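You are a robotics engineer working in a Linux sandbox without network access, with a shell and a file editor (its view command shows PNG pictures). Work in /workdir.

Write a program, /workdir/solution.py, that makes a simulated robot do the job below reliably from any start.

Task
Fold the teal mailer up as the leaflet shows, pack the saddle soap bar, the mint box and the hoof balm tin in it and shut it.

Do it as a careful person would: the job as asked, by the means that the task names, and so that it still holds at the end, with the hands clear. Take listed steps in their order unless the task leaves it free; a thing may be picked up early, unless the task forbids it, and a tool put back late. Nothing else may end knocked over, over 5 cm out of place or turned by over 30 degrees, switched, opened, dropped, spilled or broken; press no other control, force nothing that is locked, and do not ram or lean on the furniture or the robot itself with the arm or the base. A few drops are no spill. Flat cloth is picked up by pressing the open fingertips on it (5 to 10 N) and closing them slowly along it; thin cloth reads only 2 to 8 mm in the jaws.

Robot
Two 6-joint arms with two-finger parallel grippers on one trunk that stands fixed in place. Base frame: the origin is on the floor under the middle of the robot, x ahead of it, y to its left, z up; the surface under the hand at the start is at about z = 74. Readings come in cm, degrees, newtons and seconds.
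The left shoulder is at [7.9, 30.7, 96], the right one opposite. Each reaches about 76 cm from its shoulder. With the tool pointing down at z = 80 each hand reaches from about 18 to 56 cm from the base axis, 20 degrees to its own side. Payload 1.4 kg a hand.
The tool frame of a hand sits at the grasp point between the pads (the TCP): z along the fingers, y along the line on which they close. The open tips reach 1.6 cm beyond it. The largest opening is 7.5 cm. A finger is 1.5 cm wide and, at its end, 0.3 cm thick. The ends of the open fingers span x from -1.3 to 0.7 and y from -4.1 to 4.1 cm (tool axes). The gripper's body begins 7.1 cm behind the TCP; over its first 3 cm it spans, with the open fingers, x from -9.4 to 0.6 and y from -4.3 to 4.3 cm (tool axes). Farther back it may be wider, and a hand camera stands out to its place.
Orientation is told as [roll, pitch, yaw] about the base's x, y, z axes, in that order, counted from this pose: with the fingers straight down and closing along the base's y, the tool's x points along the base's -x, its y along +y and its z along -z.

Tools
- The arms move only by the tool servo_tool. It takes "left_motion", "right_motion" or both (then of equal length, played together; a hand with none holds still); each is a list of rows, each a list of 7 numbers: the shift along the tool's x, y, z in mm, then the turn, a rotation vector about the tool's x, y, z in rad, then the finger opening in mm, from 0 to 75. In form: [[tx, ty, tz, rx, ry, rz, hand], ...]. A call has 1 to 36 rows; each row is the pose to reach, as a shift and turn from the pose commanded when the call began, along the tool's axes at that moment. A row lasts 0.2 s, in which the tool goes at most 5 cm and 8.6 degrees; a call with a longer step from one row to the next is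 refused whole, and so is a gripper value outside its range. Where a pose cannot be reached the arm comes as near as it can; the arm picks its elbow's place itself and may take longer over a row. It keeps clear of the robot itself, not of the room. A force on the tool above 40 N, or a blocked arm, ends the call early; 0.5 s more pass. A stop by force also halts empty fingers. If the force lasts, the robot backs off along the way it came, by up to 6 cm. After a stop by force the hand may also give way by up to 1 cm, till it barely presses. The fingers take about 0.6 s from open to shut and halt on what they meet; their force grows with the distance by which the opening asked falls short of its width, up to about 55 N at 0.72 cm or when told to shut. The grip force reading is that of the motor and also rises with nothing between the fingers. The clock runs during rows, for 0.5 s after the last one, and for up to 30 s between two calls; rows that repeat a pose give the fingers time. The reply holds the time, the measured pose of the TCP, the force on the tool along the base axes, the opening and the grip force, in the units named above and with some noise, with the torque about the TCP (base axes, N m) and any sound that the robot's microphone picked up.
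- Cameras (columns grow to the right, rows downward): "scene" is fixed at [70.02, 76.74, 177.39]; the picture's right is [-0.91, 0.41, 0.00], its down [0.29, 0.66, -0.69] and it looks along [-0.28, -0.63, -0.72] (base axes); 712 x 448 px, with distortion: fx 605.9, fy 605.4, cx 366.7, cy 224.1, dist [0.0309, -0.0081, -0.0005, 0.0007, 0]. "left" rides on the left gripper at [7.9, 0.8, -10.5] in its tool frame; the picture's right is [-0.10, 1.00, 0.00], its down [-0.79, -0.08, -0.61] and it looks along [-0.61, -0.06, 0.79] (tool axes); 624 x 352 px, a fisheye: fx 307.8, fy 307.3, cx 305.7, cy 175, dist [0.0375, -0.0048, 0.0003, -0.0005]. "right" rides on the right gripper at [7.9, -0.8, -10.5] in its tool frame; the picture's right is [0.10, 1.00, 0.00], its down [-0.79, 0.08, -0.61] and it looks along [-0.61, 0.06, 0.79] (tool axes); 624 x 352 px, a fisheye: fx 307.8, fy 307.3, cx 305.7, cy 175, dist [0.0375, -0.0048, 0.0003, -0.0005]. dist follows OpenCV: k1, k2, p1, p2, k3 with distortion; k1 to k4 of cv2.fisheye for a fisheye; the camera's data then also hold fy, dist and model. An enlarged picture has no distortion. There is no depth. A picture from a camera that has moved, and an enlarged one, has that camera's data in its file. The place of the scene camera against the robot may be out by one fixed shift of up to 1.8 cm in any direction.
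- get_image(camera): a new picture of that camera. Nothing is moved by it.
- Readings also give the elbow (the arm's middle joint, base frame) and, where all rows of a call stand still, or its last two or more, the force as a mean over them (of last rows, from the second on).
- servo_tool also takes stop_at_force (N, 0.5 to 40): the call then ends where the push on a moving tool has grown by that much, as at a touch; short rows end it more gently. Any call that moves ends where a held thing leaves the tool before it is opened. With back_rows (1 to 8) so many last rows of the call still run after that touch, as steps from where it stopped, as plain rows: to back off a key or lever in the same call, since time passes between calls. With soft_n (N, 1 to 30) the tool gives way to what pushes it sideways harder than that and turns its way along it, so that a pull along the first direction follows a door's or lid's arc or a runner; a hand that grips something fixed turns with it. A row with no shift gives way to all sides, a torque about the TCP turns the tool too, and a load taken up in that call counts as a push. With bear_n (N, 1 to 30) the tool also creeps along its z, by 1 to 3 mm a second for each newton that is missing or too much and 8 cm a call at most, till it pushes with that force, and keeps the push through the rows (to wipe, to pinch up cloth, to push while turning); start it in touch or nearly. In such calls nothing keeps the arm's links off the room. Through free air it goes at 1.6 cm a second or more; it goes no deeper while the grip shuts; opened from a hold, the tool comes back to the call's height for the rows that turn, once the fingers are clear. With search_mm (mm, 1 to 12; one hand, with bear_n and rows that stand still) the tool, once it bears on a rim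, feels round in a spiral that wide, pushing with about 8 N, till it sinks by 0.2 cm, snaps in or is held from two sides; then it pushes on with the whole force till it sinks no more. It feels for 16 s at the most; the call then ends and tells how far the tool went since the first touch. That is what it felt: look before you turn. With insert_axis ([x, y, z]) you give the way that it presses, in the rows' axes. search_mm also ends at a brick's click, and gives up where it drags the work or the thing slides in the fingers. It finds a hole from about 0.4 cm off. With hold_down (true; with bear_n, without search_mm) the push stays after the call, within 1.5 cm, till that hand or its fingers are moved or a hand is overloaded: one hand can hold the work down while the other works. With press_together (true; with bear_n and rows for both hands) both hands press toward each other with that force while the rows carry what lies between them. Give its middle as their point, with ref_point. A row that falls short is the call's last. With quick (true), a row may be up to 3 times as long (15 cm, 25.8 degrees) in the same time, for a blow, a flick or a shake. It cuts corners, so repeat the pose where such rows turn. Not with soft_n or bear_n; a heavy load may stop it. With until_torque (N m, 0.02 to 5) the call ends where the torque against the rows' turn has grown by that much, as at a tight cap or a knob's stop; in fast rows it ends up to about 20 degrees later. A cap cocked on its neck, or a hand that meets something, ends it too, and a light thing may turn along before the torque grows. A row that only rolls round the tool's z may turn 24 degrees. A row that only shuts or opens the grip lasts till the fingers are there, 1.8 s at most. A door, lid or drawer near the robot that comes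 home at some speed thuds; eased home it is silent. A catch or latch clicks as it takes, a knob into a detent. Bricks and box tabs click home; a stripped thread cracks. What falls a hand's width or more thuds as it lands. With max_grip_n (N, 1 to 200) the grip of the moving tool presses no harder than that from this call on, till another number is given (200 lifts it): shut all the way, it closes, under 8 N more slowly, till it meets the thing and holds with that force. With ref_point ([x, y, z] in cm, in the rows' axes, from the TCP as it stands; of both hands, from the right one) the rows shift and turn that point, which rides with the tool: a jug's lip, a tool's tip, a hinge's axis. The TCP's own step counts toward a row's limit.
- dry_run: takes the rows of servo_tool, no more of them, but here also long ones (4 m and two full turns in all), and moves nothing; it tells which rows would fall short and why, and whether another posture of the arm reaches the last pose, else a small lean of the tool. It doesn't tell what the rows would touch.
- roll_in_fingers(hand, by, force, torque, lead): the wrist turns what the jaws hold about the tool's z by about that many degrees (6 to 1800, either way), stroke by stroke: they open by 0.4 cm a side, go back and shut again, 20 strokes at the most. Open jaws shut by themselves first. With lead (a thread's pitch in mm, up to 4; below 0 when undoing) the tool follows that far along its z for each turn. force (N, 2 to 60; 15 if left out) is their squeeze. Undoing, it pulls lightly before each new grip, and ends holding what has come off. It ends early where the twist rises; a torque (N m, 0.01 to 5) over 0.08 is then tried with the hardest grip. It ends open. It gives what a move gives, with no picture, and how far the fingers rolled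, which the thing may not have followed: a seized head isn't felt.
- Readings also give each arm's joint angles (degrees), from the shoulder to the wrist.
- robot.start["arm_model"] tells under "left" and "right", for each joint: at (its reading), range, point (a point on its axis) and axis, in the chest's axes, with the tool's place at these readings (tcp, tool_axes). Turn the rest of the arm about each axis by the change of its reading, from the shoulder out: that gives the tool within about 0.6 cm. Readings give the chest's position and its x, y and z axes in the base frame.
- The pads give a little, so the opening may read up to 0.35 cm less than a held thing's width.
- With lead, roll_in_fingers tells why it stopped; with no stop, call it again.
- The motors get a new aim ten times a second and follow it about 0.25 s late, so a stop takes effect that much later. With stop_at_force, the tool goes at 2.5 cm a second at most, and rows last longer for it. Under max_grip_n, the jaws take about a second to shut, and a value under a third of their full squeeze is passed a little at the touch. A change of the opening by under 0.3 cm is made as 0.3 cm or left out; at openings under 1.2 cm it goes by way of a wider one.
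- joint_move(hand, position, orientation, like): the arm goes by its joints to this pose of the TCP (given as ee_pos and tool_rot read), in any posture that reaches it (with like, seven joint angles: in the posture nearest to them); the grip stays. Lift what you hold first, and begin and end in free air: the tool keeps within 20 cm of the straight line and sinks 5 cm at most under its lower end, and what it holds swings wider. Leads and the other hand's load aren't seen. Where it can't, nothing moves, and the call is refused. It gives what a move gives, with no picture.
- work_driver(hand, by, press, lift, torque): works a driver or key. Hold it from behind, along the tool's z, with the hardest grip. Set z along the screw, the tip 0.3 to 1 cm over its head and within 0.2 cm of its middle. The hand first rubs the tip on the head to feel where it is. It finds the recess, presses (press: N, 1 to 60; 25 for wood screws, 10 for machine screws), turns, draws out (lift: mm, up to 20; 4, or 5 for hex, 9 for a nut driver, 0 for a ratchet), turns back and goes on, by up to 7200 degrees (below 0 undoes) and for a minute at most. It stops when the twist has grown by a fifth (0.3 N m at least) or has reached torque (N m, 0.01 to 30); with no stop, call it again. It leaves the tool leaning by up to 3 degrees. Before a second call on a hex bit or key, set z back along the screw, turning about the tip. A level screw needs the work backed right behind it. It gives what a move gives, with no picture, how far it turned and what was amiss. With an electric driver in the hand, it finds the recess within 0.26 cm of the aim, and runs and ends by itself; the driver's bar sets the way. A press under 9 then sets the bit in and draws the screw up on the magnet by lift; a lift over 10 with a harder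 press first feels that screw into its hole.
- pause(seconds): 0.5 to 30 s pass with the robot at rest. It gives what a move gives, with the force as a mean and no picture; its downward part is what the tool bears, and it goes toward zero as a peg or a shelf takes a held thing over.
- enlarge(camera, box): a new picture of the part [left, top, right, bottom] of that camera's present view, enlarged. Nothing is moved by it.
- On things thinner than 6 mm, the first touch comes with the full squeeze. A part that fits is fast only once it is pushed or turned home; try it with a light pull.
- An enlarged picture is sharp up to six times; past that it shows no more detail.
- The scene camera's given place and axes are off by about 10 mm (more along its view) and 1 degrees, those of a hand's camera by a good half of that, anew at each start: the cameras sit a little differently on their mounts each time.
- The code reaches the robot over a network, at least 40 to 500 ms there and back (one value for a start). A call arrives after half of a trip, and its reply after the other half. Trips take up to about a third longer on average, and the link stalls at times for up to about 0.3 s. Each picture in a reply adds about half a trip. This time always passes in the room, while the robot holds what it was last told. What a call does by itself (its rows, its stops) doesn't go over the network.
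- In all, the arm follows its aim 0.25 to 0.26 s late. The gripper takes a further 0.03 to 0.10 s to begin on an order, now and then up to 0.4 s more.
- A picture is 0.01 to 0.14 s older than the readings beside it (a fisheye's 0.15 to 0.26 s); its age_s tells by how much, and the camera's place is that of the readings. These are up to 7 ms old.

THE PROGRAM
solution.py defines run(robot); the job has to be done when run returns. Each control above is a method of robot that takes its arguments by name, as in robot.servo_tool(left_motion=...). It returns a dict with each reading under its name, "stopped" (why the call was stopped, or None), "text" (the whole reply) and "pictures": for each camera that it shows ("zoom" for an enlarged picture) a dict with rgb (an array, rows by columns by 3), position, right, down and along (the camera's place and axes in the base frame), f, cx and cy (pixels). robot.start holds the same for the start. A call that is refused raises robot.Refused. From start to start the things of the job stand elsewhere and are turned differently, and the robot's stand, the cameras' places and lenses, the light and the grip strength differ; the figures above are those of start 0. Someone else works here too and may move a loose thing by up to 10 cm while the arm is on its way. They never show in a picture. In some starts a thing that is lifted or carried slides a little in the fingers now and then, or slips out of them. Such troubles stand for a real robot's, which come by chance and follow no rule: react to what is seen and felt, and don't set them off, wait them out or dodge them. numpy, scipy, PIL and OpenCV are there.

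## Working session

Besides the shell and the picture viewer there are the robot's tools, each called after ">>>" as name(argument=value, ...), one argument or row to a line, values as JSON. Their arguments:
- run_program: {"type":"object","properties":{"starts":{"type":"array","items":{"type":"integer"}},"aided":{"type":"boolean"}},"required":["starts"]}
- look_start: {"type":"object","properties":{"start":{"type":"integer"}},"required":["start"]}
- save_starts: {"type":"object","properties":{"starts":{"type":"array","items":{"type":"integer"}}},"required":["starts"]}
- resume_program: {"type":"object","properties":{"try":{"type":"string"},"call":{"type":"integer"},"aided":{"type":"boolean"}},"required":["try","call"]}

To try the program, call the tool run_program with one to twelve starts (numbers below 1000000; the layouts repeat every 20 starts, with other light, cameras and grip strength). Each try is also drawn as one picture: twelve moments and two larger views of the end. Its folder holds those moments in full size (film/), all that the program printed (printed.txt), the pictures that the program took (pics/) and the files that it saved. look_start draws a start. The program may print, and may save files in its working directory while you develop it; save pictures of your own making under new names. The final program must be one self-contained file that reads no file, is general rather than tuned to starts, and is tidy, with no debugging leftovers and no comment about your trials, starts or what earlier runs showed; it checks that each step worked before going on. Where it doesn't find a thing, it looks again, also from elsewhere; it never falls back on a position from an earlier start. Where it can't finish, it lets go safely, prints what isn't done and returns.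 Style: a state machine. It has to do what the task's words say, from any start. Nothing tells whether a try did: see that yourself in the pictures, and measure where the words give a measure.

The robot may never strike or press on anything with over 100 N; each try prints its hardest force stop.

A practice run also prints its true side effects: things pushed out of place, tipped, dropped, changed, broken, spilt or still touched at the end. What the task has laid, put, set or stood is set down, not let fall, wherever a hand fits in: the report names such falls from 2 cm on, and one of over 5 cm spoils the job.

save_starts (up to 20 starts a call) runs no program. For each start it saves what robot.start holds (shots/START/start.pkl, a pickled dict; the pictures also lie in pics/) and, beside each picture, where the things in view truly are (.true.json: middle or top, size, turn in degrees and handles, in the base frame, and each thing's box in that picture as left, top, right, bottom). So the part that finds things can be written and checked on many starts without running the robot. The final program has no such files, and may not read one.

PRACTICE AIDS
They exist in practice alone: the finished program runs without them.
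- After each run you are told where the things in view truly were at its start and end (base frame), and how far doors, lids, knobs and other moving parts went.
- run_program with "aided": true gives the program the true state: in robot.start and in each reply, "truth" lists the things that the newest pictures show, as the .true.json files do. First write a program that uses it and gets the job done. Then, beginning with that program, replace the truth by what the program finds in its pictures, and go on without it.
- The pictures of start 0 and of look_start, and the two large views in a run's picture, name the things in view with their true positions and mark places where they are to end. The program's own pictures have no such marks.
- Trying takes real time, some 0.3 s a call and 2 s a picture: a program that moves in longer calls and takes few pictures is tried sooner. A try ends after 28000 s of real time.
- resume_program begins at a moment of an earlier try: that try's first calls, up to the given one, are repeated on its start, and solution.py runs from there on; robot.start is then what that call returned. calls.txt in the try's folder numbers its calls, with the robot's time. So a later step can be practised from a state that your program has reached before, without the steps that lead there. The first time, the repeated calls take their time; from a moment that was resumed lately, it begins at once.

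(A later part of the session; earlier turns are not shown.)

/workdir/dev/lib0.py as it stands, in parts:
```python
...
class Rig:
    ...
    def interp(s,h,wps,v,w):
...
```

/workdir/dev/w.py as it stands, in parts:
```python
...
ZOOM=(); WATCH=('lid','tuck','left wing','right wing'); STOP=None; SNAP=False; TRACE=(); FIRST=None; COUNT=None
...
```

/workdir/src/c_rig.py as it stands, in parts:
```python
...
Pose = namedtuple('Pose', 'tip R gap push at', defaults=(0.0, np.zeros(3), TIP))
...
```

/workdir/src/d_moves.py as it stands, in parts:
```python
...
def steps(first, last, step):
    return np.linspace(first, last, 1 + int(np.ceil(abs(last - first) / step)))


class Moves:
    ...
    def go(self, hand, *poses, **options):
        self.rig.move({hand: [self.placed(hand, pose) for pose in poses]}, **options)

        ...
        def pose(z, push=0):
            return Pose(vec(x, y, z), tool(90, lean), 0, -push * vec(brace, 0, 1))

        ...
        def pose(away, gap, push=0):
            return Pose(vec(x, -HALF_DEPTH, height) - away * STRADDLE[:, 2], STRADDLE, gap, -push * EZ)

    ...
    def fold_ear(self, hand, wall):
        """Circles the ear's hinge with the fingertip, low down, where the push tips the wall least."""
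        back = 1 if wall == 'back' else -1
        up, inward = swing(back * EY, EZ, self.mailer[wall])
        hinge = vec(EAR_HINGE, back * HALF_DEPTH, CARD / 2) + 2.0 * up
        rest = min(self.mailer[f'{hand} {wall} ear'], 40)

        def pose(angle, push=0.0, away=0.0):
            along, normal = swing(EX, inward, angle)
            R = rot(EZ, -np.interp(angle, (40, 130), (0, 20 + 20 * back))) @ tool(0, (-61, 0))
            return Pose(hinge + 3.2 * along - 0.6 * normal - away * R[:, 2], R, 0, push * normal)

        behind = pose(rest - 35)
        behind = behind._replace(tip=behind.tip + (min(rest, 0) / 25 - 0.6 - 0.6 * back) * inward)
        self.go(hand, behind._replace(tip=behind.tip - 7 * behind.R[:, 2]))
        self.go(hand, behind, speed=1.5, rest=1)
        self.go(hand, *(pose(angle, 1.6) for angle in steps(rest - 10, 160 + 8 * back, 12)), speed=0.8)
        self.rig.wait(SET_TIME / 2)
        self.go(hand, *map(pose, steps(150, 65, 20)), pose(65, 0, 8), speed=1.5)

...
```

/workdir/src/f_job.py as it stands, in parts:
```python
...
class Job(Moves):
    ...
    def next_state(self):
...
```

```bash
cd /workdir; cat src/a_base.py; cat dev/sum.py; cat dev/build.py; cat dev/cks.py dev/lk.py
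```

```text
"""Folds the teal mailer, packs the soap, the mint box and the tin in it and shuts it.

Lengths are in cm, angles in degrees, forces in N. The mailer's frame has its origin on the table
under the middle of the base, X to the right, Y toward the lid and Z up.
"""
import re
from collections import Counter, namedtuple

import cv2
import numpy as np
from scipy.optimize import least_squares
from scipy.spatial import KDTree
from scipy.spatial.transform import Rotation

TABLE = 74.0
HANDS = ('left', 'right')
SIDE = {'left': -1, 'right': 1}
OTHER = {'left': 'right', 'right': 'left'}
EX, EY, EZ = np.eye(3)


class Setback(Exception):
    """A step did not work out; it may be tried again after a new look."""


# ---------------------------------------------------------------- geometry

def vec(*values):
    return np.array(values, float)


def unit(v):
    return np.asarray(v, float) / (np.linalg.norm(v, axis=-1, keepdims=True) + 1e-12)


def sind(angle):
    return np.sin(np.radians(angle))


def cosd(angle):
    return np.cos(np.radians(angle))


def wrap(angle, period=360):
    return (angle + period / 2) % period - period / 2


def rotvec(v):
    return Rotation.from_rotvec(v, degrees=True).as_matrix()


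def logrot(R):
    return Rotation.from_matrix(R).as_rotvec(degrees=True)


def rot(axis, angle):
    return rotvec(np.multiply.outer(angle, axis))


DOWN = np.diag([-1.0, 1.0, -1.0])


def tool(yaw=0.0, lean=(0.0, 0.0)):
    """Attitude in the mailer's frame. At yaw 0 the camera is at the front and the fingers close
    along X; lean tells by how many degrees the tips then point toward X and Y."""
    return rotvec([lean[1], -lean[0], 0]) @ rot(EZ, yaw + 90) @ DOWN


# ---------------------------------------------------------------- arms

JOINT_LOW = vec(-148, -88, 2, -88, 2, -118)
JOINT_HIGH = vec(173, 118, 175, 88, 178, 118)
STIFFNESS = np.radians(vec(80, 80, 80, 10, 10, 10))     # N m per degree
DEAD_BAND = vec(0.38, 1.15, 0.87, 0.85, 0.9, 0.9)       # by so much friction holds a joint back
DROOP = vec(0, 0.1, 0.14, 0.1, 0, 0)
BACKLASH = vec(0.2, 0.12, 0.06, 0.1, 0.1, 0.08)
UPPER_ARM, FOREARM, WRIST_LINK, HAND_LINK = 26.4, vec(24.5, 0, 6), 7.4, vec(4.4, 0, 16.63)
LINK_MASSES = vec(1.3, 1.0, 0.45, 0.4, 0.6)
FLANGE = np.array([[0, 0, 1.0], [0, 1, 0], [-1, 0, 0]])
TIP = vec(0, 0, 1.6)
HULL = np.array([(x, y, z, 0.3) for x in (-9.4, 0.6) for y in (-4.3, 4.3) for z in (-7.1, -10.1)]
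                + [(7.9, 0, -10.5, 2.9), (-4.4, 0, -13, 3.1), (-4.4, 0, -16.6, 3.5)])      # balls: x, y, z, radius

Chain = namedtuple('Chain', 'tcp R origins axes')


def arm_base(side):
    return vec(6, -30 * side, 96)


def forward(side, q):
    """The tool's pose and each joint's origin and axis for angles q (..., 6)."""
    q1, q2, q3, q4, q5, q6 = np.moveaxis(np.asarray(q, float), -1, 0)
    R1 = rot(EZ, side * q1)
    R3 = R1 @ rot(EY, q2 + q3 - 90)
    R4 = R3 @ rot(EY, q4)
    R5 = R4 @ rot(EZ, -side * (q5 - 90))
    R = R5 @ rot(EX, side * q6) @ FLANGE
    shoulder = arm_base(side) + 2 * R1[..., 0]
    elbow = shoulder + UPPER_ARM * (R1 @ rot(EY, q2))[..., 2]
    knuckle = elbow + R3 @ FOREARM
    wrist = knuckle + WRIST_LINK * R4[..., 0]
    origins = [shoulder - 2 * R1[..., 0], shoulder, elbow, knuckle, wrist, wrist]
    axes = [side * R1[..., 2], R1[..., 1], R1[..., 1], R1[..., 1], -side * R4[..., 2], side * R5[..., 0]]
    return Chain(wrist + R @ HAND_LINK, R, np.stack(origins, -2), np.stack(axes, -2))


def inverse(side, tcp, R):
    """Joint angles for a pose of the tool, and their least distance from a limit (below 0: out of reach)."""
    wrist = tcp - R @ HAND_LINK - arm_base(side)
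    swing = np.degrees(np.arctan2(wrist[1], wrist[0]))
    pitch, yaw, roll = Rotation.from_matrix(rot(EZ, -swing) @ R @ FLANGE.T).as_euler('YZX', degrees=True)
    out = np.hypot(*wrist[:2]) - 2 - WRIST_LINK * cosd(pitch)
    up = wrist[2] + WRIST_LINK * sind(pitch)
    span, fore = np.hypot(out, up), np.linalg.norm(FOREARM)

    def corner(a, b, c):
        return np.degrees(np.arccos(np.clip((a * a + b * b - c * c) / (2 * a * b), -1, 1)))

    q2 = 90 - np.degrees(np.arctan2(up, out)) - corner(UPPER_ARM, span, fore)
    q3 = 180 - corner(UPPER_ARM, fore, span) + np.degrees(np.arctan2(FOREARM[2], FOREARM[0]))
    q = vec(side * swing, q2, q3, pitch - q2 - q3 + 90, 90 - side * yaw, side * roll)
    return q, min((q - JOINT_LOW).min(), (JOINT_HIGH - q).min(), 4 * (UPPER_ARM + fore - span - 0.5))


def trunk_clearance(side, q, gap):
    """How far the hand, its camera and its wrist keep from the platform and the arms' columns."""
    chain = forward(side, q)
    hull = np.vstack([HULL, [(0, y * (gap / 2 + 0.3), 1.6, 0.3) for y in (-1, 1)]])
    balls = np.vstack([chain.tcp + hull[:, :3] @ chain.R.T, chain.origins[4] - 5.8 * side * chain.axes[4]])
    platform = np.linalg.norm(np.maximum(np.abs(balls - vec(0, 0, 80)) - vec(17.3, 43, 5), 0), axis=1)
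    beside = np.hypot(balls[:, 0] - 6, np.abs(balls[:, 1]) - 30) - 6.5
    column = np.hypot(np.maximum(beside, 0), np.maximum(balls[:, 2] - 98, 0))
    return (np.minimum(platform, column) - np.r_[hull[:, 3], 3.7]).min()


def joint_torques(chain, point, force):
    """N m at each joint for a force at a point."""
    return (chain.axes * np.cross(point - chain.origins, force)).sum(-1) / 100


def weight_torques(chain):
    _, shoulder, elbow, knuckle, wrist, _ = chain.origins
    centres = [(shoulder + elbow) / 2, (elbow + knuckle) / 2, knuckle, wrist, wrist + 8 * chain.R[:, 2]]
    return sum(joint_torques(chain, centre, -9.81 * mass * EZ) * (np.arange(6) <= last)
               for centre, mass, last in zip(centres, LINK_MASSES, (1, 2, 2, 3, 5)))


class Arm:
    """What lies between an arm's readings and its true pose: joint offsets, sag and the camera's seat."""

    PRIOR = np.r_[np.zeros(6), 0, 0.1, 0.3, 0.3, 0.3, 0, np.zeros(6)]
    SPREAD = np.r_[1, 1, 1.5, 3, 3, 3, 1e-3, 0.15, 0.3, 0.5, 0.5, 1e-3, 0.4, 0.4, 0.4, 0.7, 0.7, 0.7]

    def __init__(self, hand, start):
        self.side = SIDE[hand]
        self.errors = self.PRIOR.copy()
        chain, picture = forward(self.side, read_joints(start, hand)), start['pictures'][hand]
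        self.seat = chain.R.T @ (picture['position'] - chain.tcp), chain.R.T @ picture_axes(picture)

    def deviation(self, q, lead):
        sag = self.errors[6:12] * weight_torques(forward(self.side, q))
        return self.errors[:6] + sag - BACKLASH * lead / DEAD_BAND

    def camera(self, q_true):
        chain = forward(self.side, q_true)
        position, axes = self.seat[0] + self.errors[12:15], self.seat[1] @ rotvec(self.errors[15:])
        return chain.tcp + chain.R @ position, chain.R @ axes


def read_joints(reply, hand):
    return np.array(reply[hand + '_joint angles'], float)[[0, 1, 3, 4, 5, 6]]


def picture_axes(picture):
    return Rotation.from_matrix(np.stack([picture[k] for k in ('right', 'down', 'along')], 1)).as_matrix()


"""sum.py RUN [-v]: compact logs of a run"""
import sys,glob,re
KEY={'crease':'front back lw rw','back_wall':'back lid lbe rbe','front_wall':'front back lfe rfe','ears':'front back lfe lbe rfe rbe','side':'front back','tuck':'lid tuck lw rw','wing':'lid tuck lw rw','close':'back lid tuck lw rw','press':'back lid tuck lw rw','pack':'lid','shift':'','calibrate':'','lock':''}
for d in sorted(glob.glob(f'/workdir/runs/{sys.argv[1]}*')):
    out=[]; st=''
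    for l in open(d+'/log.txt'):
        l=l.rstrip()
        if m:=re.match(r'(\d+) t(\d+) (\S+) ?(.*)',l): st=m[3]; out.append(f"\n {m[1]} {m[3]}{' '+m[4].split()[-1] if m[4] else ''}:" if st in('survey','crease','ears','pack','tuck') and not(st=='ears' and 'ears' in ''.join(out[-4:])) else f" | {m[1]} {m[3]}{' '+m[4].split()[-1] if m[4] else ''}:")
        elif m:=re.match(r'  saw a(\S+) (M\S+) ([^|]*)(?:\| \[(.*?)\] ?(.*))?',l):
            v=dict(p.split('=') for p in m[3].split()); keys=KEY.get(st,'').split()
            if st=='side': keys+=[h+p for h in 'lr' for p in 'oti' if h+p in v and v[h+p]!='90' and abs(int(v[h+p]))>9]
            err=[e for e in (m[5] or '').split() if not re.match(r'[lr][ti][+-](\d|1[0-2])$',e) and not re.match(r'\w+[+-][5-7]$',e)]
            pe=[float(x) for x in (m[4] or '0').split()]
            out.append(' '+' '.join(([m[2]] if st in('shift','calibrate','side','close') else [])+[f'{k}{v[k]}' for k in keys if k in v]+(['a'+m[1]] if float(m[1])<.7 else [])+(['ERR']+err if err else [])+([f'PERR{pe}'] if max(map(abs,pe[:2]))>.5 else [])))
        elif m:=re.match(r'  find (\w+) (None|\[(.*?)\] (\S+) f(\S+))',l): out.append(f" {m[1][0]}"+('-' if m[2]=='None' else '('+','.join(f'{float(x):.0f}' if st!='pack' or abs(float(m[3].split()[0]))>9 else f'{float(x):.1f}' for x in m[3].split())+(f' f{m[5]}' if float(m[5])<.5 else '')+')'))
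        elif 'heard: click' in l: out.append(' click')
        elif 'left the tool' in l and st in('side','close','lock'): pass
        elif m:=re.match(r'  cal (\d+) of (\d+).*off (.*)',l): out.append(f' cal{m[1]}/{m[2]}{m[3].replace("  "," ")}')
        elif l.startswith('   !'): out.append(' ['+re.sub(r"\['stopped.*|; the commanded.*",'',l[3:])[:110]+']')
        elif l.startswith('    '):
            if '-v' in sys.argv: out.append('\n'+l)
        else: out.append(' '+l.strip())
    print(d.split('/')[-1]+re.sub(r'( \w\([^)]*\))\1+',r'\1',''.join(out)))
"""build.py [experiment.py[,more.py] [checkpoint.pkl ...]] -> solution.py (no argument: the final program)"""
import sys,glob,base64,zlib,pickle
s=''.join(open(f).read() for f in sorted(glob.glob('/workdir/src/*.py')))
if len(sys.argv)>1:
    s+=open('/workdir/dev/hooks.py').read()
    B=[open(f,'rb').read() for f in sys.argv[2:]]; s+=f"CHECKPOINTS={[base64.b64encode(zlib.compress(b)) for b in B]!r}\n"
    s+=''.join(open(f).read() for f in sys.argv[1].split(','))
open('/workdir/solution.py','w').write(s); compile(s,'solution.py','exec')
exec(open('/workdir/dev/recs.py').read())
import io
class Dev(Job): pass
class Spy: pass
def load_ck(f):
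    d=pickle.load(open(f,'rb'))
    class U(pickle.Unpickler):
        def persistent_load(s,n): return None if n=='robot' else globals()[n]
    return U(io.BytesIO(d['job'])).load(),d
exec(open('/workdir/dev/recs.py').read())
I=[];L=[]
for a in sys.argv[1:]:
    for f in sorted(glob.glob(f'/workdir/runs/{a}*.pkl')):
        r=load(f); print(f[-30:],{abbr(k):v for k,v in r['true'].items()}); I+=[draw(v,None,1.25) for v in r['views']]; L+=[f[-22:-4]]*len(r['views'])
montage(I,'/workdir/view/a.png',2,1,L)
```

```bash
cd /workdir; cat src/b_model.py
```

```text
# ---------------------------------------------------------------- the mailer

CARD = 0.27
HALF_WIDTH, HALF_DEPTH, HEIGHT = 9.33, 5.15, 6.3
EAR_HINGE, EAR_END = 8.99, 13.58
WING_HINGE, WING_END = 8.21, 13.5
FRONT_END, LID_HINGE, TUCK_HINGE, TUCK_END = 11.39, 11.44, 21.48, 27.12
TOP_HINGE, INNER_HINGE, INNER_END = 15.63, 16.3, 22.23
LID_LENGTH = TUCK_HINGE - LID_HINGE

Panel = namedtuple('Panel', 'parent pivot axis outline')


def mailer_panels():
    """The blank's panels, parents first, with their outlines as they lie flat."""
    panels = {}

    def add(name, parent, pivot, axis, outline):
        panels[name] = Panel(parent, vec(*pivot, CARD / 2), vec(*axis, 0), np.array(outline, float))

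    def both(half):
        return half + [(-x, y) for x, y in half[::-1]]

    add('base', None, (0, 0), (1, 0), both([(HALF_WIDTH, -HALF_DEPTH), (HALF_WIDTH, HALF_DEPTH)]))
    add('front', 'base', (0, -HALF_DEPTH), (-1, 0),
        both([(0.3, -10.34), (0.8, -10.6), (1.12, -FRONT_END), (EAR_HINGE, -FRONT_END), (EAR_HINGE, -HALF_DEPTH)]))
    add('back', 'base', (0, HALF_DEPTH), (1, 0), both([(EAR_HINGE, HALF_DEPTH), (EAR_HINGE, LID_HINGE)]))
    add('lid', 'back', (0, LID_HINGE), (1, 0), both([(WING_HINGE, LID_HINGE), (WING_HINGE, TUCK_HINGE)]))
    add('tuck', 'lid', (0, TUCK_HINGE), (1, 0),
        both([(7.68, TUCK_HINGE), (7.68, 24.9), (7.52, 25.75), (7.0, 26.52), (6.28, 26.98), (5.5, TUCK_END)]))
    ear = [(EAR_HINGE, 5.5), (13.2, 5.5), (EAR_END, 5.88), (EAR_END, 9.62), (11.15, 11.04), (EAR_HINGE, 11.18)]
    flaps = [
        ('front ear', 'front', EAR_HINGE, [(x, -y) for x, y in ear[::-1]]),
        ('back ear', 'back', EAR_HINGE, ear),
        ('wing', 'lid', WING_HINGE, [(WING_HINGE, 11.78), (9.43, 12.02), (10.68, 12.72), (11.78, 13.7),
                                     (12.8, 14.95), (WING_END, 16), (WING_END, 18.8), (WING_HINGE, 20.78)]),
        ('outer', 'base', HALF_WIDTH, [(HALF_WIDTH, -HALF_DEPTH), (9.8, -5.28), (TOP_HINGE, -5.28),
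                                       (TOP_HINGE, 5.28), (9.8, 5.28), (HALF_WIDTH, HALF_DEPTH)]),
        ('top', '{} outer', TOP_HINGE, [(TOP_HINGE, -4.86), (INNER_HINGE, -4.83),
                                        (INNER_HINGE, 4.83), (TOP_HINGE, 4.86)]),
        ('inner', '{} top', INNER_HINGE, [(INNER_HINGE, -4.83), (INNER_END, -4.5),
                                          (INNER_END, 4.5), (INNER_HINGE, 4.83)])]
    for hand, side in SIDE.items():
        for name, parent, hinge, outline in flaps:
            add(f'{hand} {name}', parent.format(hand), (side * hinge, 0), (0, -side),
                [(side * x, y) for x, y in outline[::side]])
    return panels


PANELS = mailer_panels()
NAMES = list(PANELS)
PLACE, CREASES = ['x', 'y', 'yaw'], NAMES[1:]
CHART_SCALE, CHART_HALF = 40, 30


def panel_chart():
    """A raster of the flat blank that holds each panel's number, and -1 beside the card."""
    chart = np.full((2 * CHART_HALF * CHART_SCALE,) * 2, -1, np.int16)
    for number, panel in reversed(list(enumerate(PANELS.values()))):
        cv2.fillPoly(chart, [np.round((panel.outline + CHART_HALF) * CHART_SCALE).astype(np.int32)], number)
    return chart


CHART = panel_chart()


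def panel_at(points):
    cell = np.clip((points[..., :2] + CHART_HALF) * CHART_SCALE + 0.5, 0, len(CHART) - 1).astype(int)
    return CHART[cell[..., 1], cell[..., 0]]


def rim_samples(step=0.45):
    """Points on both faces along all panels' rims: panel number, place on the flat blank, direction."""
    rows = []
    for number, panel in enumerate(PANELS.values()):
        for a, b in zip(panel.outline, np.roll(panel.outline, -1, 0)):
            count = int(np.linalg.norm(b - a) / step)
            rows += [(number, *(a + (b - a) * (i + 0.5) / count), z, *unit(b - a), 0)
                     for i in range(count) for z in (0, CARD)]
    rows = np.array(rows)
    rows = rows[(np.abs(rows[:, 1]) < INNER_END - 0.1) | (np.abs(rows[:, 2]) > 1.3)]      # the tabs are white
    return rows[:, 0].astype(int), rows[:, 1:4], rows[:, 4:]


RIM_PANEL, RIM_POINT, RIM_DIRECTION = rim_samples()


class Mailer:
    """The mailer's place on the table (x, y, yaw) and the angle of each crease."""

    def __init__(self, values):
        self.values = {**dict.fromkeys(CREASES, 0.0), **values}
        self.R, self.origin = rot(EZ, self['yaw']), vec(self['x'], self['y'], TABLE)
        frames = {'base': (self.R, self.origin)}
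        for name, fold in zip(CREASES, rotvec([PANELS[name].axis * self[name] for name in CREASES])):
            (R, t), pivot = frames[PANELS[name].parent], PANELS[name].pivot
            frames[name] = R @ fold, t + R @ (pivot - fold @ pivot)
        self.turns, self.shifts = (np.array(part) for part in zip(*frames.values()))

    def __getitem__(self, key):
        return self.values[key]

    def but(self, changes):
        return Mailer({**self.values, **changes})

    def toward(self, goal, part=1.0):
        """The mailer as it is folded, so far on its way to the goal's place."""
        return self.but({key: self[key] + part * wrap(goal[key] - self[key]) for key in PLACE})

    def near(self, other, distance, angle):
        return np.linalg.norm(self.origin - other.origin) < distance and abs(wrap(self['yaw'] - other['yaw'])) < angle

    def world(self, point):
        return self.origin + np.asarray(point, float) @ self.R.T

    def local(self, point):
        return (point - self.origin) @ self.R

    def place(self, numbers, points):
        """Where points of the flat blank, each on its panel, now are in the room."""
        return np.einsum('...ij,...j->...i', self.turns[numbers], points) + self.shifts[numbers]

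    def cast(self, eye, rays, memory=None):
        """For each ray: the distance to the card, and whether it meets a teal face there and not a cut edge.
        memory keeps each panel's last result for the same rays."""
        memory = {} if memory is None else memory
        distance, teal = np.full(len(rays), np.inf), np.zeros(len(rays), bool)
        for number, (turn, shift) in enumerate(zip(self.turns, self.shifts)):
            key = turn.tobytes() + shift.tobytes()
            if memory.get(number, [None])[0] != key:
                memory[number] = key, *meet_panel(number, (eye - shift) @ turn, rays @ turn)
            _, index, reach, face = memory[number]
            nearer = reach < distance[index]
            distance[index[nearer]], teal[index[nearer]] = reach[nearer], face[nearer]
        return distance, teal


def meet_panel(number, eye, rays):
    """The rays, in the flat blank's frame, that meet this panel: their numbers, distances, and which meet its face."""
    faces = (vec(0, CARD)[:, None] - eye[2]) / (rays[:, 2] + 1e-9)
    near, far = faces.min(0), faces.max(0)
    first, second = (panel_at(eye[:2] + rays[:, :2] * reach[:, None]) for reach in (near, far))
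    index = np.flatnonzero(((first == number) | (second == number)) & (near > 0))
    return index, np.where(first == number, near, far)[index], first[index] >= 0


# ---------------------------------------------------------------- pictures

class View:
    """A hand camera's picture with the camera's pose and the joint readings that go with it."""

    def __init__(self, hand, picture, q, lead, pose):
        self.hand, self.q, self.lead = hand, q, lead
        self.eye, self.axes = pose
        self.focal, self.centre = vec(picture['f'], picture['fy']), vec(picture['cx'], picture['cy'])
        self.lens = np.r_[np.asarray(picture['dist'])[::-1], 1]
        self.rgb = np.asarray(picture['rgb'])
        colour = self.rgb.astype(np.float32)
        red, green, blue = np.moveaxis(colour, -1, 0)
        bright = colour.mean(-1)
        self.teal = ((green + blue) / 2 - red) / (bright + 20)
        smooth = cv2.blur(colour, (3, 3))
        grey = (np.ptp(smooth, axis=-1) < 0.2 * bright + 8) & (smooth @ vec(-0.5, 1, -0.5) < 0.07 * bright + 4) & (bright < 130)
        robot = cv2.morphologyEx(grey.astype(np.uint8), cv2.MORPH_OPEN, np.ones((5, 5), np.uint8))
        self.hidden = cv2.dilate(robot, np.ones((7, 7), np.uint8)).astype(np.float32)
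        self.warmth = (smooth[..., 0] - smooth[..., 2]) / (smooth.mean(-1) + 20)

    def project(self, points, pose=None):
        eye, axes = pose or (self.eye, self.axes)
        p = (points - eye) @ axes
        off = np.linalg.norm(p[..., :2], axis=-1, keepdims=True) + 1e-9
        angle = np.minimum(np.arctan2(off, p[..., 2:]), 1.6)
        return self.centre + self.focal * p[..., :2] / off * angle * np.polyval(self.lens, angle ** 2)

    def rays(self, pixels):
        p = (pixels - self.centre) / self.focal
        off = angle = np.linalg.norm(p, axis=-1, keepdims=True) + 1e-9
        for _ in range(5):
            angle = off / np.polyval(self.lens, np.minimum(angle, 1.6) ** 2)
        return np.concatenate([p / off * np.sin(angle), np.cos(angle)], -1) @ self.axes.T


def sample(image, pixels, outside=np.nan):
    pixels = np.ascontiguousarray(pixels, np.float32)
    return cv2.remap(image, pixels, None, cv2.INTER_LINEAR, borderMode=cv2.BORDER_CONSTANT, borderValue=outside)


Edges = namedtuple('Edges', 'index target normal offset found')


def match_edges(view, mailer, reach, chosen=None):
    """Where the teal ends in the picture, within reach pixels of each rim point that should show it."""
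    index = np.arange(len(RIM_PANEL)) if chosen is None else np.flatnonzero(chosen)
    points = mailer.place(RIM_PANEL[index], RIM_POINT[index])
    pixels = view.project(points)
    along = view.project(mailer.place(RIM_PANEL[index], RIM_POINT[index] + 0.1 * RIM_DIRECTION[index])) - pixels
    normal = unit(along)[:, ::-1] * [1, -1]
    sides = np.concatenate([pixels - 0.7 * normal, pixels + 0.7 * normal])
    distance, teal = (part.reshape(2, -1) for part in mailer.cast(view.eye, view.rays(sides)))
    keep = (teal[0] != teal[1]) & (distance.min(0) > np.linalg.norm(points - view.eye, axis=1) - 0.6)
    keep &= (sample(view.hidden, pixels[None], 1)[0] < 0.5) & (np.linalg.norm(along, axis=1) > 0.2)
    index, pixels, normal = index[keep], pixels[keep], (normal * np.where(teal[:1].T, 1, -1))[keep]
    if not len(index):
        return Edges(index, pixels, normal, np.zeros(0), np.zeros(0, bool))
    steps = np.arange(-reach - 2.5, reach + 2.6, 0.5)
    profile = np.nan_to_num(sample(view.teal, pixels[:, None] + normal[:, None] * steps[:, None]))
    drop = profile[:, :-4] - profile[:, 4:]
    score = np.where(profile[:, :-10] > 0.2, drop[:, 3:-3], 0) * (1 - 0.3 * np.abs(steps[5:-5]) / reach)
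    best, row = score.argmax(1), np.arange(len(index))
    before, peak, after = (drop[row, best + k] for k in (2, 3, 4))
    offset = steps[5:-5][best] + 0.25 * np.clip((before - after) / np.minimum(before - 2 * peak + after, -1e-6), -2, 2)
    return Edges(index, pixels + normal * offset[:, None], normal, offset, score[row, best] > 0.1)


def edge_errors(view, mailer, edges, pose=None):
    pixels = view.project(mailer.place(RIM_PANEL[edges.index], RIM_POINT[edges.index]), pose)
    return ((pixels - edges.target) * edges.normal).sum(1)[edges.found]


def robust_step(errors, x, spread, scale):
    """Two reweighted Gauss-Newton steps on errors(x), with x held near 0 by its spread; also x's information."""
    for _ in range(2):
        error = errors(x)
        jacobian = np.stack([(errors(x + step) - error) / 0.01 for step in 0.01 * np.eye(len(x))], 1)
        weighted = jacobian.T / (1 + (error / scale) ** 2) / (4 * scale) ** 2
        information = weighted @ jacobian
        x = x - np.linalg.solve(information + np.diag(spread ** -2.0), weighted @ error + x / spread ** 2)
    return x, information


def nudged(pose, x):
    return pose[0] + x[:3], rotvec(x[3:]) @ pose[1]


def fit_camera(view, mailer):
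    """Moves the view's camera till the mailer fits its picture; gives the count of edge points that agree."""
    start, x = (view.eye, view.axes), np.zeros(6)
    for reach in (36, 28, 20, 14, 9, 5, 3, 2):
        edges = match_edges(view, mailer, reach)
        x, view.information = robust_step(lambda y: edge_errors(view, mailer, edges, nudged(start, y)),
                                          x, vec(2, 2, 2, 5, 5, 5), max(reach / 4, 0.6))
        view.eye, view.axes = nudged(start, x)
    agree = (np.abs(edge_errors(view, mailer, edges)) < 1.2).sum()
    return agree if agree > 0.7 * len(edges.index) else 0


MAP_STEP = 0.5
MAP_X, MAP_Y = np.arange(0, 90, MAP_STEP), np.arange(-75, 75, MAP_STEP)
MAP_POINTS = np.stack([*np.meshgrid(MAP_X, MAP_Y), np.full((len(MAP_Y), len(MAP_X)), TABLE)], -1)
POSE_NOISE = np.diag(vec(0.05, 0.05, 0.05, 0.12, 0.12, 0.12) ** 2)


def search_blank(views):
    """The flat blank's rough place, by sliding its shape over the pictures as laid on the table."""
    evidence = 0
    for view in views:
        pixels = view.project(MAP_POINTS)
        evidence = evidence + np.clip(5 * sample(view.teal, pixels, 0), -1, 1) * (sample(view.hidden, pixels, 1) < 0.5)
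    evidence = np.pad(evidence.astype(np.float32), 60)
    grid = np.stack([*np.meshgrid(*[np.arange(-60, 61) * MAP_STEP] * 2), np.zeros((121, 121))], -1)
    results = []
    for yaw in range(-180, 180, 4):
        shape = (panel_at(grid @ rot(EZ, yaw)) >= 0).astype(np.float32)
        scores = cv2.matchTemplate(evidence, 2 * shape - cv2.dilate(shape, np.ones((13, 13))), cv2.TM_CCORR)
        _, score, _, (column, row) = cv2.minMaxLoc(scores)
        results.append((score / shape.sum(), MAP_X[column], MAP_Y[row], yaw))
    score, x, y, yaw = max(results)
    return Mailer({'x': x, 'y': y, 'yaw': yaw}) if score > 0.3 else None


def calibrate(arms, sessions):
    """Fits both arms' errors to sessions of (blank, views whose cameras were fitted to that blank). Gives the
    blanks' true places and each view's misfit; the views' cameras are moved along with their blank."""
    seen = [(number, view, blank.local(view.eye), blank.R.T @ view.axes,
             np.linalg.cholesky(np.linalg.inv(np.linalg.inv(view.information + 1e-3 * np.eye(6)) + POSE_NOISE)).T)
            for number, (blank, views) in enumerate(sessions) for view in views]
    count = 2 * len(Arm.PRIOR)

    def misfits(x):
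        for arm, errors in zip(arms.values(), x[:count].reshape(2, -1)):
            arm.errors = Arm.PRIOR + errors * Arm.SPREAD
        rows = []
        for number, view, eye, axes, weight in seen:
            *origin, yaw = x[count:].reshape(-1, 3)[number]
            R, arm = rot(EZ, yaw), arms[view.hand]
            view.eye, view.axes = vec(*origin, TABLE) + R @ eye, R @ axes
            eye, axes = arm.camera(view.q + arm.deviation(view.q, view.lead))
            rows.append(weight @ np.r_[eye - view.eye, logrot(axes @ view.axes.T)])
        return np.array(rows)

    first = np.r_[np.ravel([(arm.errors - Arm.PRIOR) / Arm.SPREAD for arm in arms.values()]),
                  [blank[key] for blank, _ in sessions for key in PLACE]]
    x = least_squares(lambda y: np.r_[misfits(y).ravel(), y[:count]], first, method='lm', ftol=1e-4).x
    misfit = np.sqrt((misfits(x) ** 2).mean(1))
    return [blank.but(dict(zip(PLACE, place))) for (blank, _), place in zip(sessions, x[count:].reshape(-1, 3))], misfit


class Evidence:
    """Rays through a picture, each weighted by how well a teal face would explain its pixels."""

    def __init__(self, view, centre):
        typical = np.percentile(np.r_[view.teal[view.teal > 0.25], 0.5], 70)
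        teal = np.clip(view.teal / typical, 0, 1)
        smooth, free = cv2.GaussianBlur(teal, (0, 0), 2.5), view.hidden < 0.5
        grid = np.zeros_like(free)
        grid[3::6, 3::6] = True
        rim = (np.abs(teal - smooth) > 0.12) & (smooth > 0.15) & (np.indices(teal.shape).sum(0) % 3 == 0)
        weight = 36 * grid * np.clip(4 * teal - 2.2, -1, 0.7) + 15 * rim * (teal - smooth)
        rows, columns = np.nonzero((grid | rim) & free)
        rays = view.rays(np.c_[columns, rows])
        near = np.linalg.norm(np.cross(centre - view.eye, rays), axis=1) < 27
        self.eye, self.rays, self.weight, self.memory = view.eye, rays[near], weight[rows, columns][near], {}

    def score(self, mailer):
        return self.weight[mailer.cast(self.eye, self.rays, self.memory)[1]].sum()


RANGES = {'front': (0, 120), 'back': (0, 120), 'lid': (-70, 95), 'tuck': (-20, 120), 'ear': (-70, 130),
          'wing': (-40, 130), 'outer': (0, 92), 'top': (0, 100), 'inner': (0, 110)}
SIDE_STATES = [(0, 0, 0), (15, 0, 5), (45, 5, 10), (45, 20, 60), (60, 40, 80), (75, 60, 100), (90, 84, 96)]


def alternatives(mailer, name):
    """Other ways in which this crease, and those that go with it, may stand."""
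    *hand, kind = name.split()
    angles = np.arange(*RANGES[kind], 5.0)
    changes = [{name: angle} for angle in angles]
    if kind == 'back':
        changes += [{'back': angle, 'lid': mailer['lid'] + share * (mailer['back'] - angle)}
                    for angle in angles for share in (1, 1.5) if abs(mailer['back'] - angle) < 25]
    if kind == 'lid':
        changes += [{'lid': angle, 'tuck': 180 - angle} for angle in np.arange(60, 92, 2.5)]
    if kind == 'outer':
        changes += [dict(zip(side_creases(*hand), state)) for state in SIDE_STATES]
    return changes


def side_creases(hand):
    return [f'{hand} {part}' for part in ('outer', 'top', 'inner', 'front ear', 'back ear')]


def fit_edges(views, mailer, creases, reach):
    """Fits the mailer, and a little each camera, to the edges in the pictures; also gives the share that agree."""
    keys, edges = PLACE + creases, [match_edges(view, mailer, reach) for view in views]
    spread = np.r_[2, 2, 5, np.full(len(creases), 6), np.tile(vec(0.1, 0.1, 0.1, 0.25, 0.25, 0.25), len(views))]

    def moved(x):
        return mailer.but({key: mailer[key] + change for key, change in zip(keys, x)})

    def errors(x):
        shape, nudges = moved(x), x[len(keys):].reshape(-1, 6)
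        return np.concatenate([edge_errors(view, shape, found, nudged((view.eye, view.axes), nudge))
                               for view, found, nudge in zip(views, edges, nudges)])

    x = robust_step(errors, np.zeros(len(spread)), spread, max(reach / 5, 0.6))[0]
    return moved(x), (np.abs(errors(x)) < 1.5).sum() / max(sum(len(found.index) for found in edges), 150)


def own_edges(view, mailer, name):
    """A judge of how well one panel's rim meets those edges in the picture that no other panel explains."""
    own = RIM_PANEL == NAMES.index(name)
    others = match_edges(view, mailer, 3, ~own)
    taken = KDTree(others.target[others.found])

    def judge(other):
        edges = match_edges(view, other, 4, own)
        return (taken.query(edges.target[edges.found])[0] > 4).sum() - (~edges.found).sum()

    return judge


def estimate(views, expected, creases):
    """The mailer as the pictures show it, and the share of its edges that they bear out.
    The other creases, and those that can't be seen, stay as expected."""
    evidence = [Evidence(view, expected.world(vec(0, 4, 4))) for view in views]

    def best(mailer, changes, judges=()):
        def merit(other):
            surprise = np.minimum([abs(other[name] - expected[name]) for name in creases], 30).sum()
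            sunk = np.maximum(TABLE - 0.4 - other.place(RIM_PANEL[::20], RIM_POINT[::20])[:, 2], 0).sum()
            return (sum(part.score(other) for part in evidence) + 20 * sum(judge(other) for judge in judges)
                    - 5 * surprise - 100 * sunk)

        return max([mailer] + [mailer.but(change) for change in changes], key=merit)

    mailer = expected
    for sizes, reaches in (((4, 2, 1, 0.5), (10, 7, 5)), ((0.5,), (6, 5, 4, 3)), ((), (4, 3, 2))):
        for size in sizes:
            before = None
            while mailer is not before:
                before, mailer = mailer, best(mailer, [{key: mailer[key] + sign * size * (3 if key == 'yaw' else 1)}
                                                       for key in PLACE for sign in (-1, 1)])
        for name in creases:
            judges = [own_edges(view, mailer, name) for view in views if not sizes]
            mailer = best(mailer, alternatives(mailer, name), judges)
        for reach in reaches:
            mailer, agreement = fit_edges(views, mailer, creases, reach)
    return mailer, agreement


# ---------------------------------------------------------------- the table and the things on it

def on_map(layer, points):
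    cells = np.round((points[..., :2] - MAP_POINTS[0, 0, :2]) / MAP_STEP).astype(int)
    return layer[np.clip(cells[..., 1], 0, len(MAP_Y) - 1), np.clip(cells[..., 0], 0, len(MAP_X) - 1)]


def depth_inside(region):
    """Each map cell's distance from the region's rim, above 0 inside."""
    inside, outside = (cv2.distanceTransform(part.astype(np.uint8), cv2.DIST_L2, 5) for part in (region, ~region))
    return MAP_STEP * (inside - outside)


class Ground:
    """Maps of how far each place lies inside the table top, and before whatever stands behind the free top."""

    def __init__(self, views, blank):
        top = panel_at(blank.local(MAP_POINTS)) >= 0
        for view in views:
            wood = np.median([np.percentile(other.warmth[other.hidden < 0.5], 75) for other in views if other.hand == view.hand])
            top |= sample(view.warmth, view.project(MAP_POINTS), 0) > 0.58 * wood
        top = depth_inside(depth_inside(depth_inside(top) > 0.9) > -5.5) > 4.5
        parts = cv2.connectedComponents(top.astype(np.uint8))[1]
        top = parts == on_map(parts, blank.origin)
        behind = np.any([on_map(top, share * MAP_POINTS) for share in np.arange(0.5, 1, 0.05)], 0)
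        self.table, self.room = depth_inside(top), depth_inside(top | ~behind)


Item = namedtuple('Item', 'name length width height colour slot')
Spot = namedtuple('Spot', 'centre heading fit')
ITEMS = [Item('saddle soap bar', 7.2, 4.4, 1.8, 'yellow', -4.0),
         Item('mint box', 7.6, 4.0, 1.7, 'red', 1.4),
         Item('hoof balm tin', 5.0, 5.0, 1.8, 'green', 5.0)]


def tint(view, item):
    """How much each pixel speaks for this thing (1) or against it (-1); card and fingers may hide it."""
    red, green, blue = np.moveaxis(np.log(cv2.GaussianBlur(view.rgb.astype(np.float32), (0, 0), 0.7) + 4), -1, 0)
    reddish, yellowish = red - green, green - blue
    card = (view.teal > 0.3) & (blue - red > 0.65 * (green - red))
    shown = {'yellow': (yellowish - 2 * reddish > 0.28) & (reddish > -0.08) & (yellowish > 0.55),
             'red': (reddish - yellowish > 0.1) & (reddish > 0.3),
             'green': (reddish + yellowish < 0.24) & ~card & (view.hidden < 0.5)}[item.colour]
    shown = cv2.morphologyEx(shown.astype(np.uint8), cv2.MORPH_CLOSE, np.ones((5, 5), np.uint8))
    return np.select([shown > 0, view.hidden > 0.5, card], [1, 0, -0.2], -1).astype(np.float32)


def beside_item(item, places, points):
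    """How far points (level, n, 2) lie outside the thing, seen from above, for each of its places (x, y, heading)."""
    x, y = np.moveaxis(points[:, None] - places[:, None, :2], -1, 0)
    if item.length == item.width:
        return np.hypot(x[0], y[0]) - item.width / 2        # a tin's wall mirrors the table: only its top counts
    cos, sin = cosd(places[:, 2:]), sind(places[:, 2:])
    return np.maximum(np.abs(cos * x + sin * y) - item.length / 2, np.abs(cos * y - sin * x) - item.width / 2).min(0)


def fit_item(item, view, image, guess):
    """Fits the thing's outline to the pixels round guess, a point on its top."""
    distance = np.linalg.norm(guess - view.eye)
    offsets = np.linspace(-8, 8, 80) * view.focal[0] / distance
    pixels = view.project(guess) + np.stack(np.meshgrid(offsets, offsets), -1)
    rays, depths = view.rays(pixels.reshape(-1, 2)), guess[2] - view.eye[2] - np.linspace(0, item.height, 4)
    points = (view.eye + depths[:, None, None] * rays / np.minimum(rays[:, 2:], -0.05))[..., :2]
    near = np.linalg.norm(points[0] - guess[:2], axis=1) < 8
    points, votes = points[:, near], sample(image, pixels, 0).ravel()[near]

    def best(places):
        return places[(np.clip(0.5 - beside_item(item, places, points) / 0.25, 0, 1) @ votes).argmax()]

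    around = np.stack(np.meshgrid(*[vec(0, -1, 1)] * 3), -1).reshape(-1, 3)
    place = best(np.array([vec(*guess[:2], heading) + 1.2 * step for heading in range(0, 180, 15) for step in around[::3]]))
    for size in (0.8, 0.4, 0.4, 0.2, 0.2, 0.1, 0.1, 0.05):
        place = best(place + around * size * vec(1, 1, 15))
    beside = beside_item(item, place[None], points)[0]
    inside, ring = votes[beside < 0], votes[(beside > 0.6) & (beside < 2)]
    fit = inside.sum() / (len(inside) + 1) - 1.5 * (ring > 0.5).sum() / ((np.abs(ring) > 0.1).sum() + 1) - distance / 300
    return Spot(vec(*place[:2], guess[2] - item.height), place[2], fit)


def find_item(item, views, allowed, floor=0.0):
    """Where the thing lies, among the points that allowed() lets pass, by the view that shows it best; or None."""
    top, spots = MAP_POINTS + (floor + item.height) * EZ, []
    for view in views:
        image = tint(view, item)
        disc = cv2.blur((sample(image, view.project(top), 0) > 0.5).astype(np.float32), (7, 7))
        promise = (disc - 2 * cv2.blur(disc, (25, 25))) * allowed(top)
        for _ in range(3):
            if promise.max() > 0.1:
                guess = top.reshape(-1, 3)[promise.argmax()]
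                spots.append(fit_item(item, view, image, guess))
                promise[np.linalg.norm(top - guess, axis=-1) < 6] = 0
    return max((spot for spot in spots if spot.fit > 0.25 and allowed(spot.centre)), key=lambda spot: spot.fit, default=None)
```

```bash
cd /workdir; python3 - <<'E'
p='src/d_moves.py'; s=open(p).read()
s=s.replace("""            return Pose(hinge + 3.2 * along - 0.6 * normal - away * R[:, 2], R, 0, push * normal)

        behind""","""            radius = np.interp(angle, (0, 40, 110, 150), (3.2, 2.4, 2.4, 3.1))
            return Pose(hinge + radius * along - 0.6 * normal - away * R[:, 2], R, 0, push * normal)

        behind""")
s=s.replace("""        self.go(hand, *(pose(angle, 1.6) for angle in steps(rest - 10, 160 + 8 * back, 12)), speed=0.8)
""","""        self.go(hand, *(pose(angle, np.interp(angle, (30, 110), (0.8, 1.7))) for angle in steps(rest - 10, 160 + 8 * back, 12)),
                speed=0.8)
""")
open(p,'w').write(s)
E
cat > dev/o.py <<'E'
COUNT=1
E
python3 dev/sum.py 086_start14; ls runs/086_start14/ck*; ls runs/086_start5/ck*; python3 dev/sum.py 086_start5
```

```text
086_start14
 0 survey: cal9/10[ 0.71 -0.24 -0.3 ] s(41,39) m(57,42) b(22,-25) places M(34.5,2.0,-90)  M(38.5,0.0,-90)  right | 16 shift: M(33.9,3.8,-87) | 24 calibrate: cal18/18[ 0.41 -0.42 -0.88] M(33.7,3.6,-87)
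 67 crease: front19 back36 rw12 | 96 shift: M(37.8,1.0,-88) | 103 back_wall: back85 lid-35 lbe-33 rbe-33 | 120 front_wall: front88 back86 lfe-18 rfe-18
 132 ears left: front87 back78 lfe97 lbe21 rfe-18 rbe-29 | 152 ears left: front88 back77 lfe96 lbe20 rfe-18 rbe-29 | 167 ears left: front87 back77 lfe95 lbe95 rfe-19 rbe-26 | 182 ears right: front88 back66 lfe97 lbe95 rfe104 rbe87 | 202 shift: M(38.8,-0.3,-90) | 212 side right: M(39.3,0.4,-90) front89 back87 ro91 rt91 | 241 lock right: click  | 251 side left: M(39.7,-0.0,-89) front89 back90 lo92 ro91 rt91 ERR lt+20 li-19 | 277 lock left: ERR li-13 | 287 side left: M(38.5,-5.3,-91) front88 back90 lo19 li87 ro91 rt91 ERR lt-33 li+31 | 313 shift: M(38.8,-0.1,-91) ERR lt-31 li+29 | 323 side left: M(37.7,1.1,-90) front90 back91 lo10 lt23 li83 ro91 rt91 a0.68 ERR lt-18 li+16 | 349 side left: M(37.3,1.5,-89) front90 back91 lo20 li103 ro91 rt91 ERR lt-38 li+36 Not done: side left and what follows it. end 374 t996
runs/086_start14/ck_016.pkl
runs/086_start14/ck_024.pkl
runs/086_start14/ck_067.pkl
runs/086_start14/ck_096.pkl
runs/086_start14/ck_103.pkl
runs/086_start14/ck_120.pkl
runs/086_start14/ck_132.pkl
runs/086_start14/ck_152.pkl
runs/086_start14/ck_167.pkl
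runs/086_start14/ck_182.pkl
runs/086_start14/ck_202.pkl
runs/086_start14/ck_212.pkl
runs/086_start14/ck_241.pkl
runs/086_start14/ck_251.pkl
runs/086_start14/ck_277.pkl
runs/086_start14/ck_287.pkl
runs/086_start14/ck_313.pkl
runs/086_start14/ck_323.pkl
runs/086_start14/ck_349.pkl
runs/086_start14/ck_374.pkl
runs/086_start5/ck_016.pkl
runs/086_start5/ck_030.pkl
runs/086_start5/ck_037.pkl
runs/086_start5/ck_044.pkl
runs/086_start5/ck_051.pkl
runs/086_start5/ck_094.pkl
runs/086_start5/ck_123.pkl
runs/086_start5/ck_130.pkl
runs/086_start5/ck_147.pkl
runs/086_start5/ck_155.pkl
runs/086_start5/ck_167.pkl
runs/086_start5/ck_187.pkl
runs/086_start5/ck_202.pkl
runs/086_start5/ck_222.pkl
runs/086_start5/ck_251.pkl
runs/086_start5/ck_262.pkl
runs/086_start5/ck_287.pkl
runs/086_start5/ck_297.pkl
runs/086_start5/ck_323.pkl
runs/086_start5/ck_341.pkl
runs/086_start5/ck_359.pkl
runs/086_start5/ck_382.pkl
runs/086_start5/ck_418.pkl
runs/086_start5/ck_436.pkl
runs/086_start5/ck_453.pkl
runs/086_start5/ck_467.pkl
086_start5
 0 survey: cal8/10[ 0.01 -0.08 -0.84] s(26,41) m(47,44) b(38,-13) places M(35.5,0.0,-90)  M(38.5,0.0,-90)  right | 16 park tin: b(38,-13) b(39,-12) b(50,-29) | 30 shift: M(33.7,3.5,-102) | 37 shift: M(35.2,1.4,-95) | 44 shift: M(35.5,0.9,-94) | 51 calibrate: cal17/18[-0.19 -0.06 -0.71] M(35.4,1.0,-94)
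 94 crease: front20 back37 rw12 | 123 shift: M(38.0,0.3,-91) | 130 back_wall: back87 lid-38 lbe-38 rbe-39 | 147 front_wall: [! 151 stopped in row 18 (right hand): the force on the tool passed its limit at 40 N (the readings are from af] front_wall - stopped in row 18 (right hand): the force on the tool passed its limit at 40 N (the readings are from after the stop); the commanded pose is now the measured one front20 back87 lfe4 rfe3 | 155 front_wall: front81 back87
 167 ears left: front81 back80 lfe102 lbe6 rbe-37 | 187 ears left: front82 back79 lfe102 lbe96 rbe-37 | 202 ears right: front82 back66 lfe99 lbe96 rfe102 rbe92 ERR rfe+9 | 222 side right: M(38.5,0.6,-89) front82 back88 ro92 rt91 ERR rt+15 ri-13 | 251 lock right: ERR rt+16 ri-54 | 262 side right: click M(38.6,0.6,-87) front90 back90 ro92 | 287 lock right:  | 297 side left: click M(39.2,0.2,-86) front89 back90 ro92
 323 pack bar: s(25,42 f0.36) s(25,42) s(-4.6,0.8) lid-52
 341 pack box: m(46,44) m(0.8,1.4) lid-51
 359 pack tin: b(50,-30) b(4.7,-0.3) lid-50
 382 tuck: lid-5 tuck83 lw92 rw6 | 418 wing right: lid-21 tuck84 lw92 rw45 | 436 wing right: lid-24 tuck85 lw92 rw86 | 453 close: M(39.8,-0.7,-87) back92 lid91 tuck90 lw90 rw90 end 467 t1202
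```

```bash
cd /workdir; cat > dev/o.py <<'E'
COUNT=1
def FIRST(job):
    global TRACE,SNAP,ZOOM,WATCH
    st=job.next_state()[0]
    if st=='side': TRACE=('roll_side','lock_side'); SNAP='z'; ZOOM=((-8,0,4),9); WATCH=('front','back','left outer','left top','left inner','left front ear','left back ear')
    if st=='close': TRACE=('take_lid','lower_lid','press_lid'); SNAP='z'; ZOOM=((0,0,7),12); WATCH=('front','back','lid','tuck','left wing','right wing')
    if st=='front_wall': TRACE=('bend_front_wall','hold'); SNAP='z'; ZOOM=((0,-5,3),12); WATCH=('front','back')
E
python3 dev/build.py dev/w.py,dev/o.py runs/086_start14/ck_132.pkl runs/086_start14/ck_251.pkl runs/086_start17/ck_389.pkl runs/086_start5/ck_147.pkl; python3 dev/sum.py 086_start17
```

```text
086_start17
 0 survey: cal9/10[-0.1  0.52 1.03] s(66,25) m(42,35) b(41,-29) places M(38.5,0.0,-90)  M(38.5,0.0,-90)  right | 16 park box: m(42,35) m(43,37) | 30 park tin: b(42,-30) b(45,-37) | 44 shift: M(39.5,1.0,-93) | 51 calibrate: cal18/18[-0.63 0.41 1.36] M(39.1,1.0,-93)
 94 crease: front20 back37 rw11 | 123 back_wall: back88 lid-38 lbe-42 rbe-43 | 140 shift: M(39.2,0.4,-93) | 147 front_wall: front87 back88 lfe-18 rfe-18
 159 ears left: front88 back81 lfe98 lbe97 rfe-19 rbe-40 | 179 ears right: front88 back68 lfe99 lbe96 rfe102 rbe86 | 199 shift: M(39.4,-0.0,-90) | 209 side right: click M(40.2,0.4,-89) front89 back89 | 238 side left: click M(40.9,-0.1,-89) front89 back90 | 263 shift: M(38.9,-0.2,-91)
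 273 pack bar: s(59,34) s(58,33) s(-3.7,2.3 f0.48) lid-45
 293 pack box: m(42,37) m(1.2,1.7) lid-51
 311 pack tin: b(44,-37) b(4.5,-0.3) lid-50
 334 tuck: lid-8 tuck98 lw99 rw6 | 371 wing right: lid-17 tuck97 lw100 rw82 | 389 close: M(41.3,-0.9,-90) back93 lid44 tuck102 lw97 rw87 | 405 close: M(42.5,-0.7,-90) back93 lid69 tuck113 lw85 rw90 ERR lw-13 | 420 press: back93 lid68 tuck114 lw81 rw100 ERR lw-17 rw+11 | 430 press: back93 lid69 tuck109 lw90 rw90 ERR lw-8 | 440 press: back93 lid71 tuck111 lw90 rw90 ERR lw-8 | 450 press: back93 lid69 tuck112 lw90 rw90 ERR lw-8 Not done: press and what follows it. end 460 t1236
```

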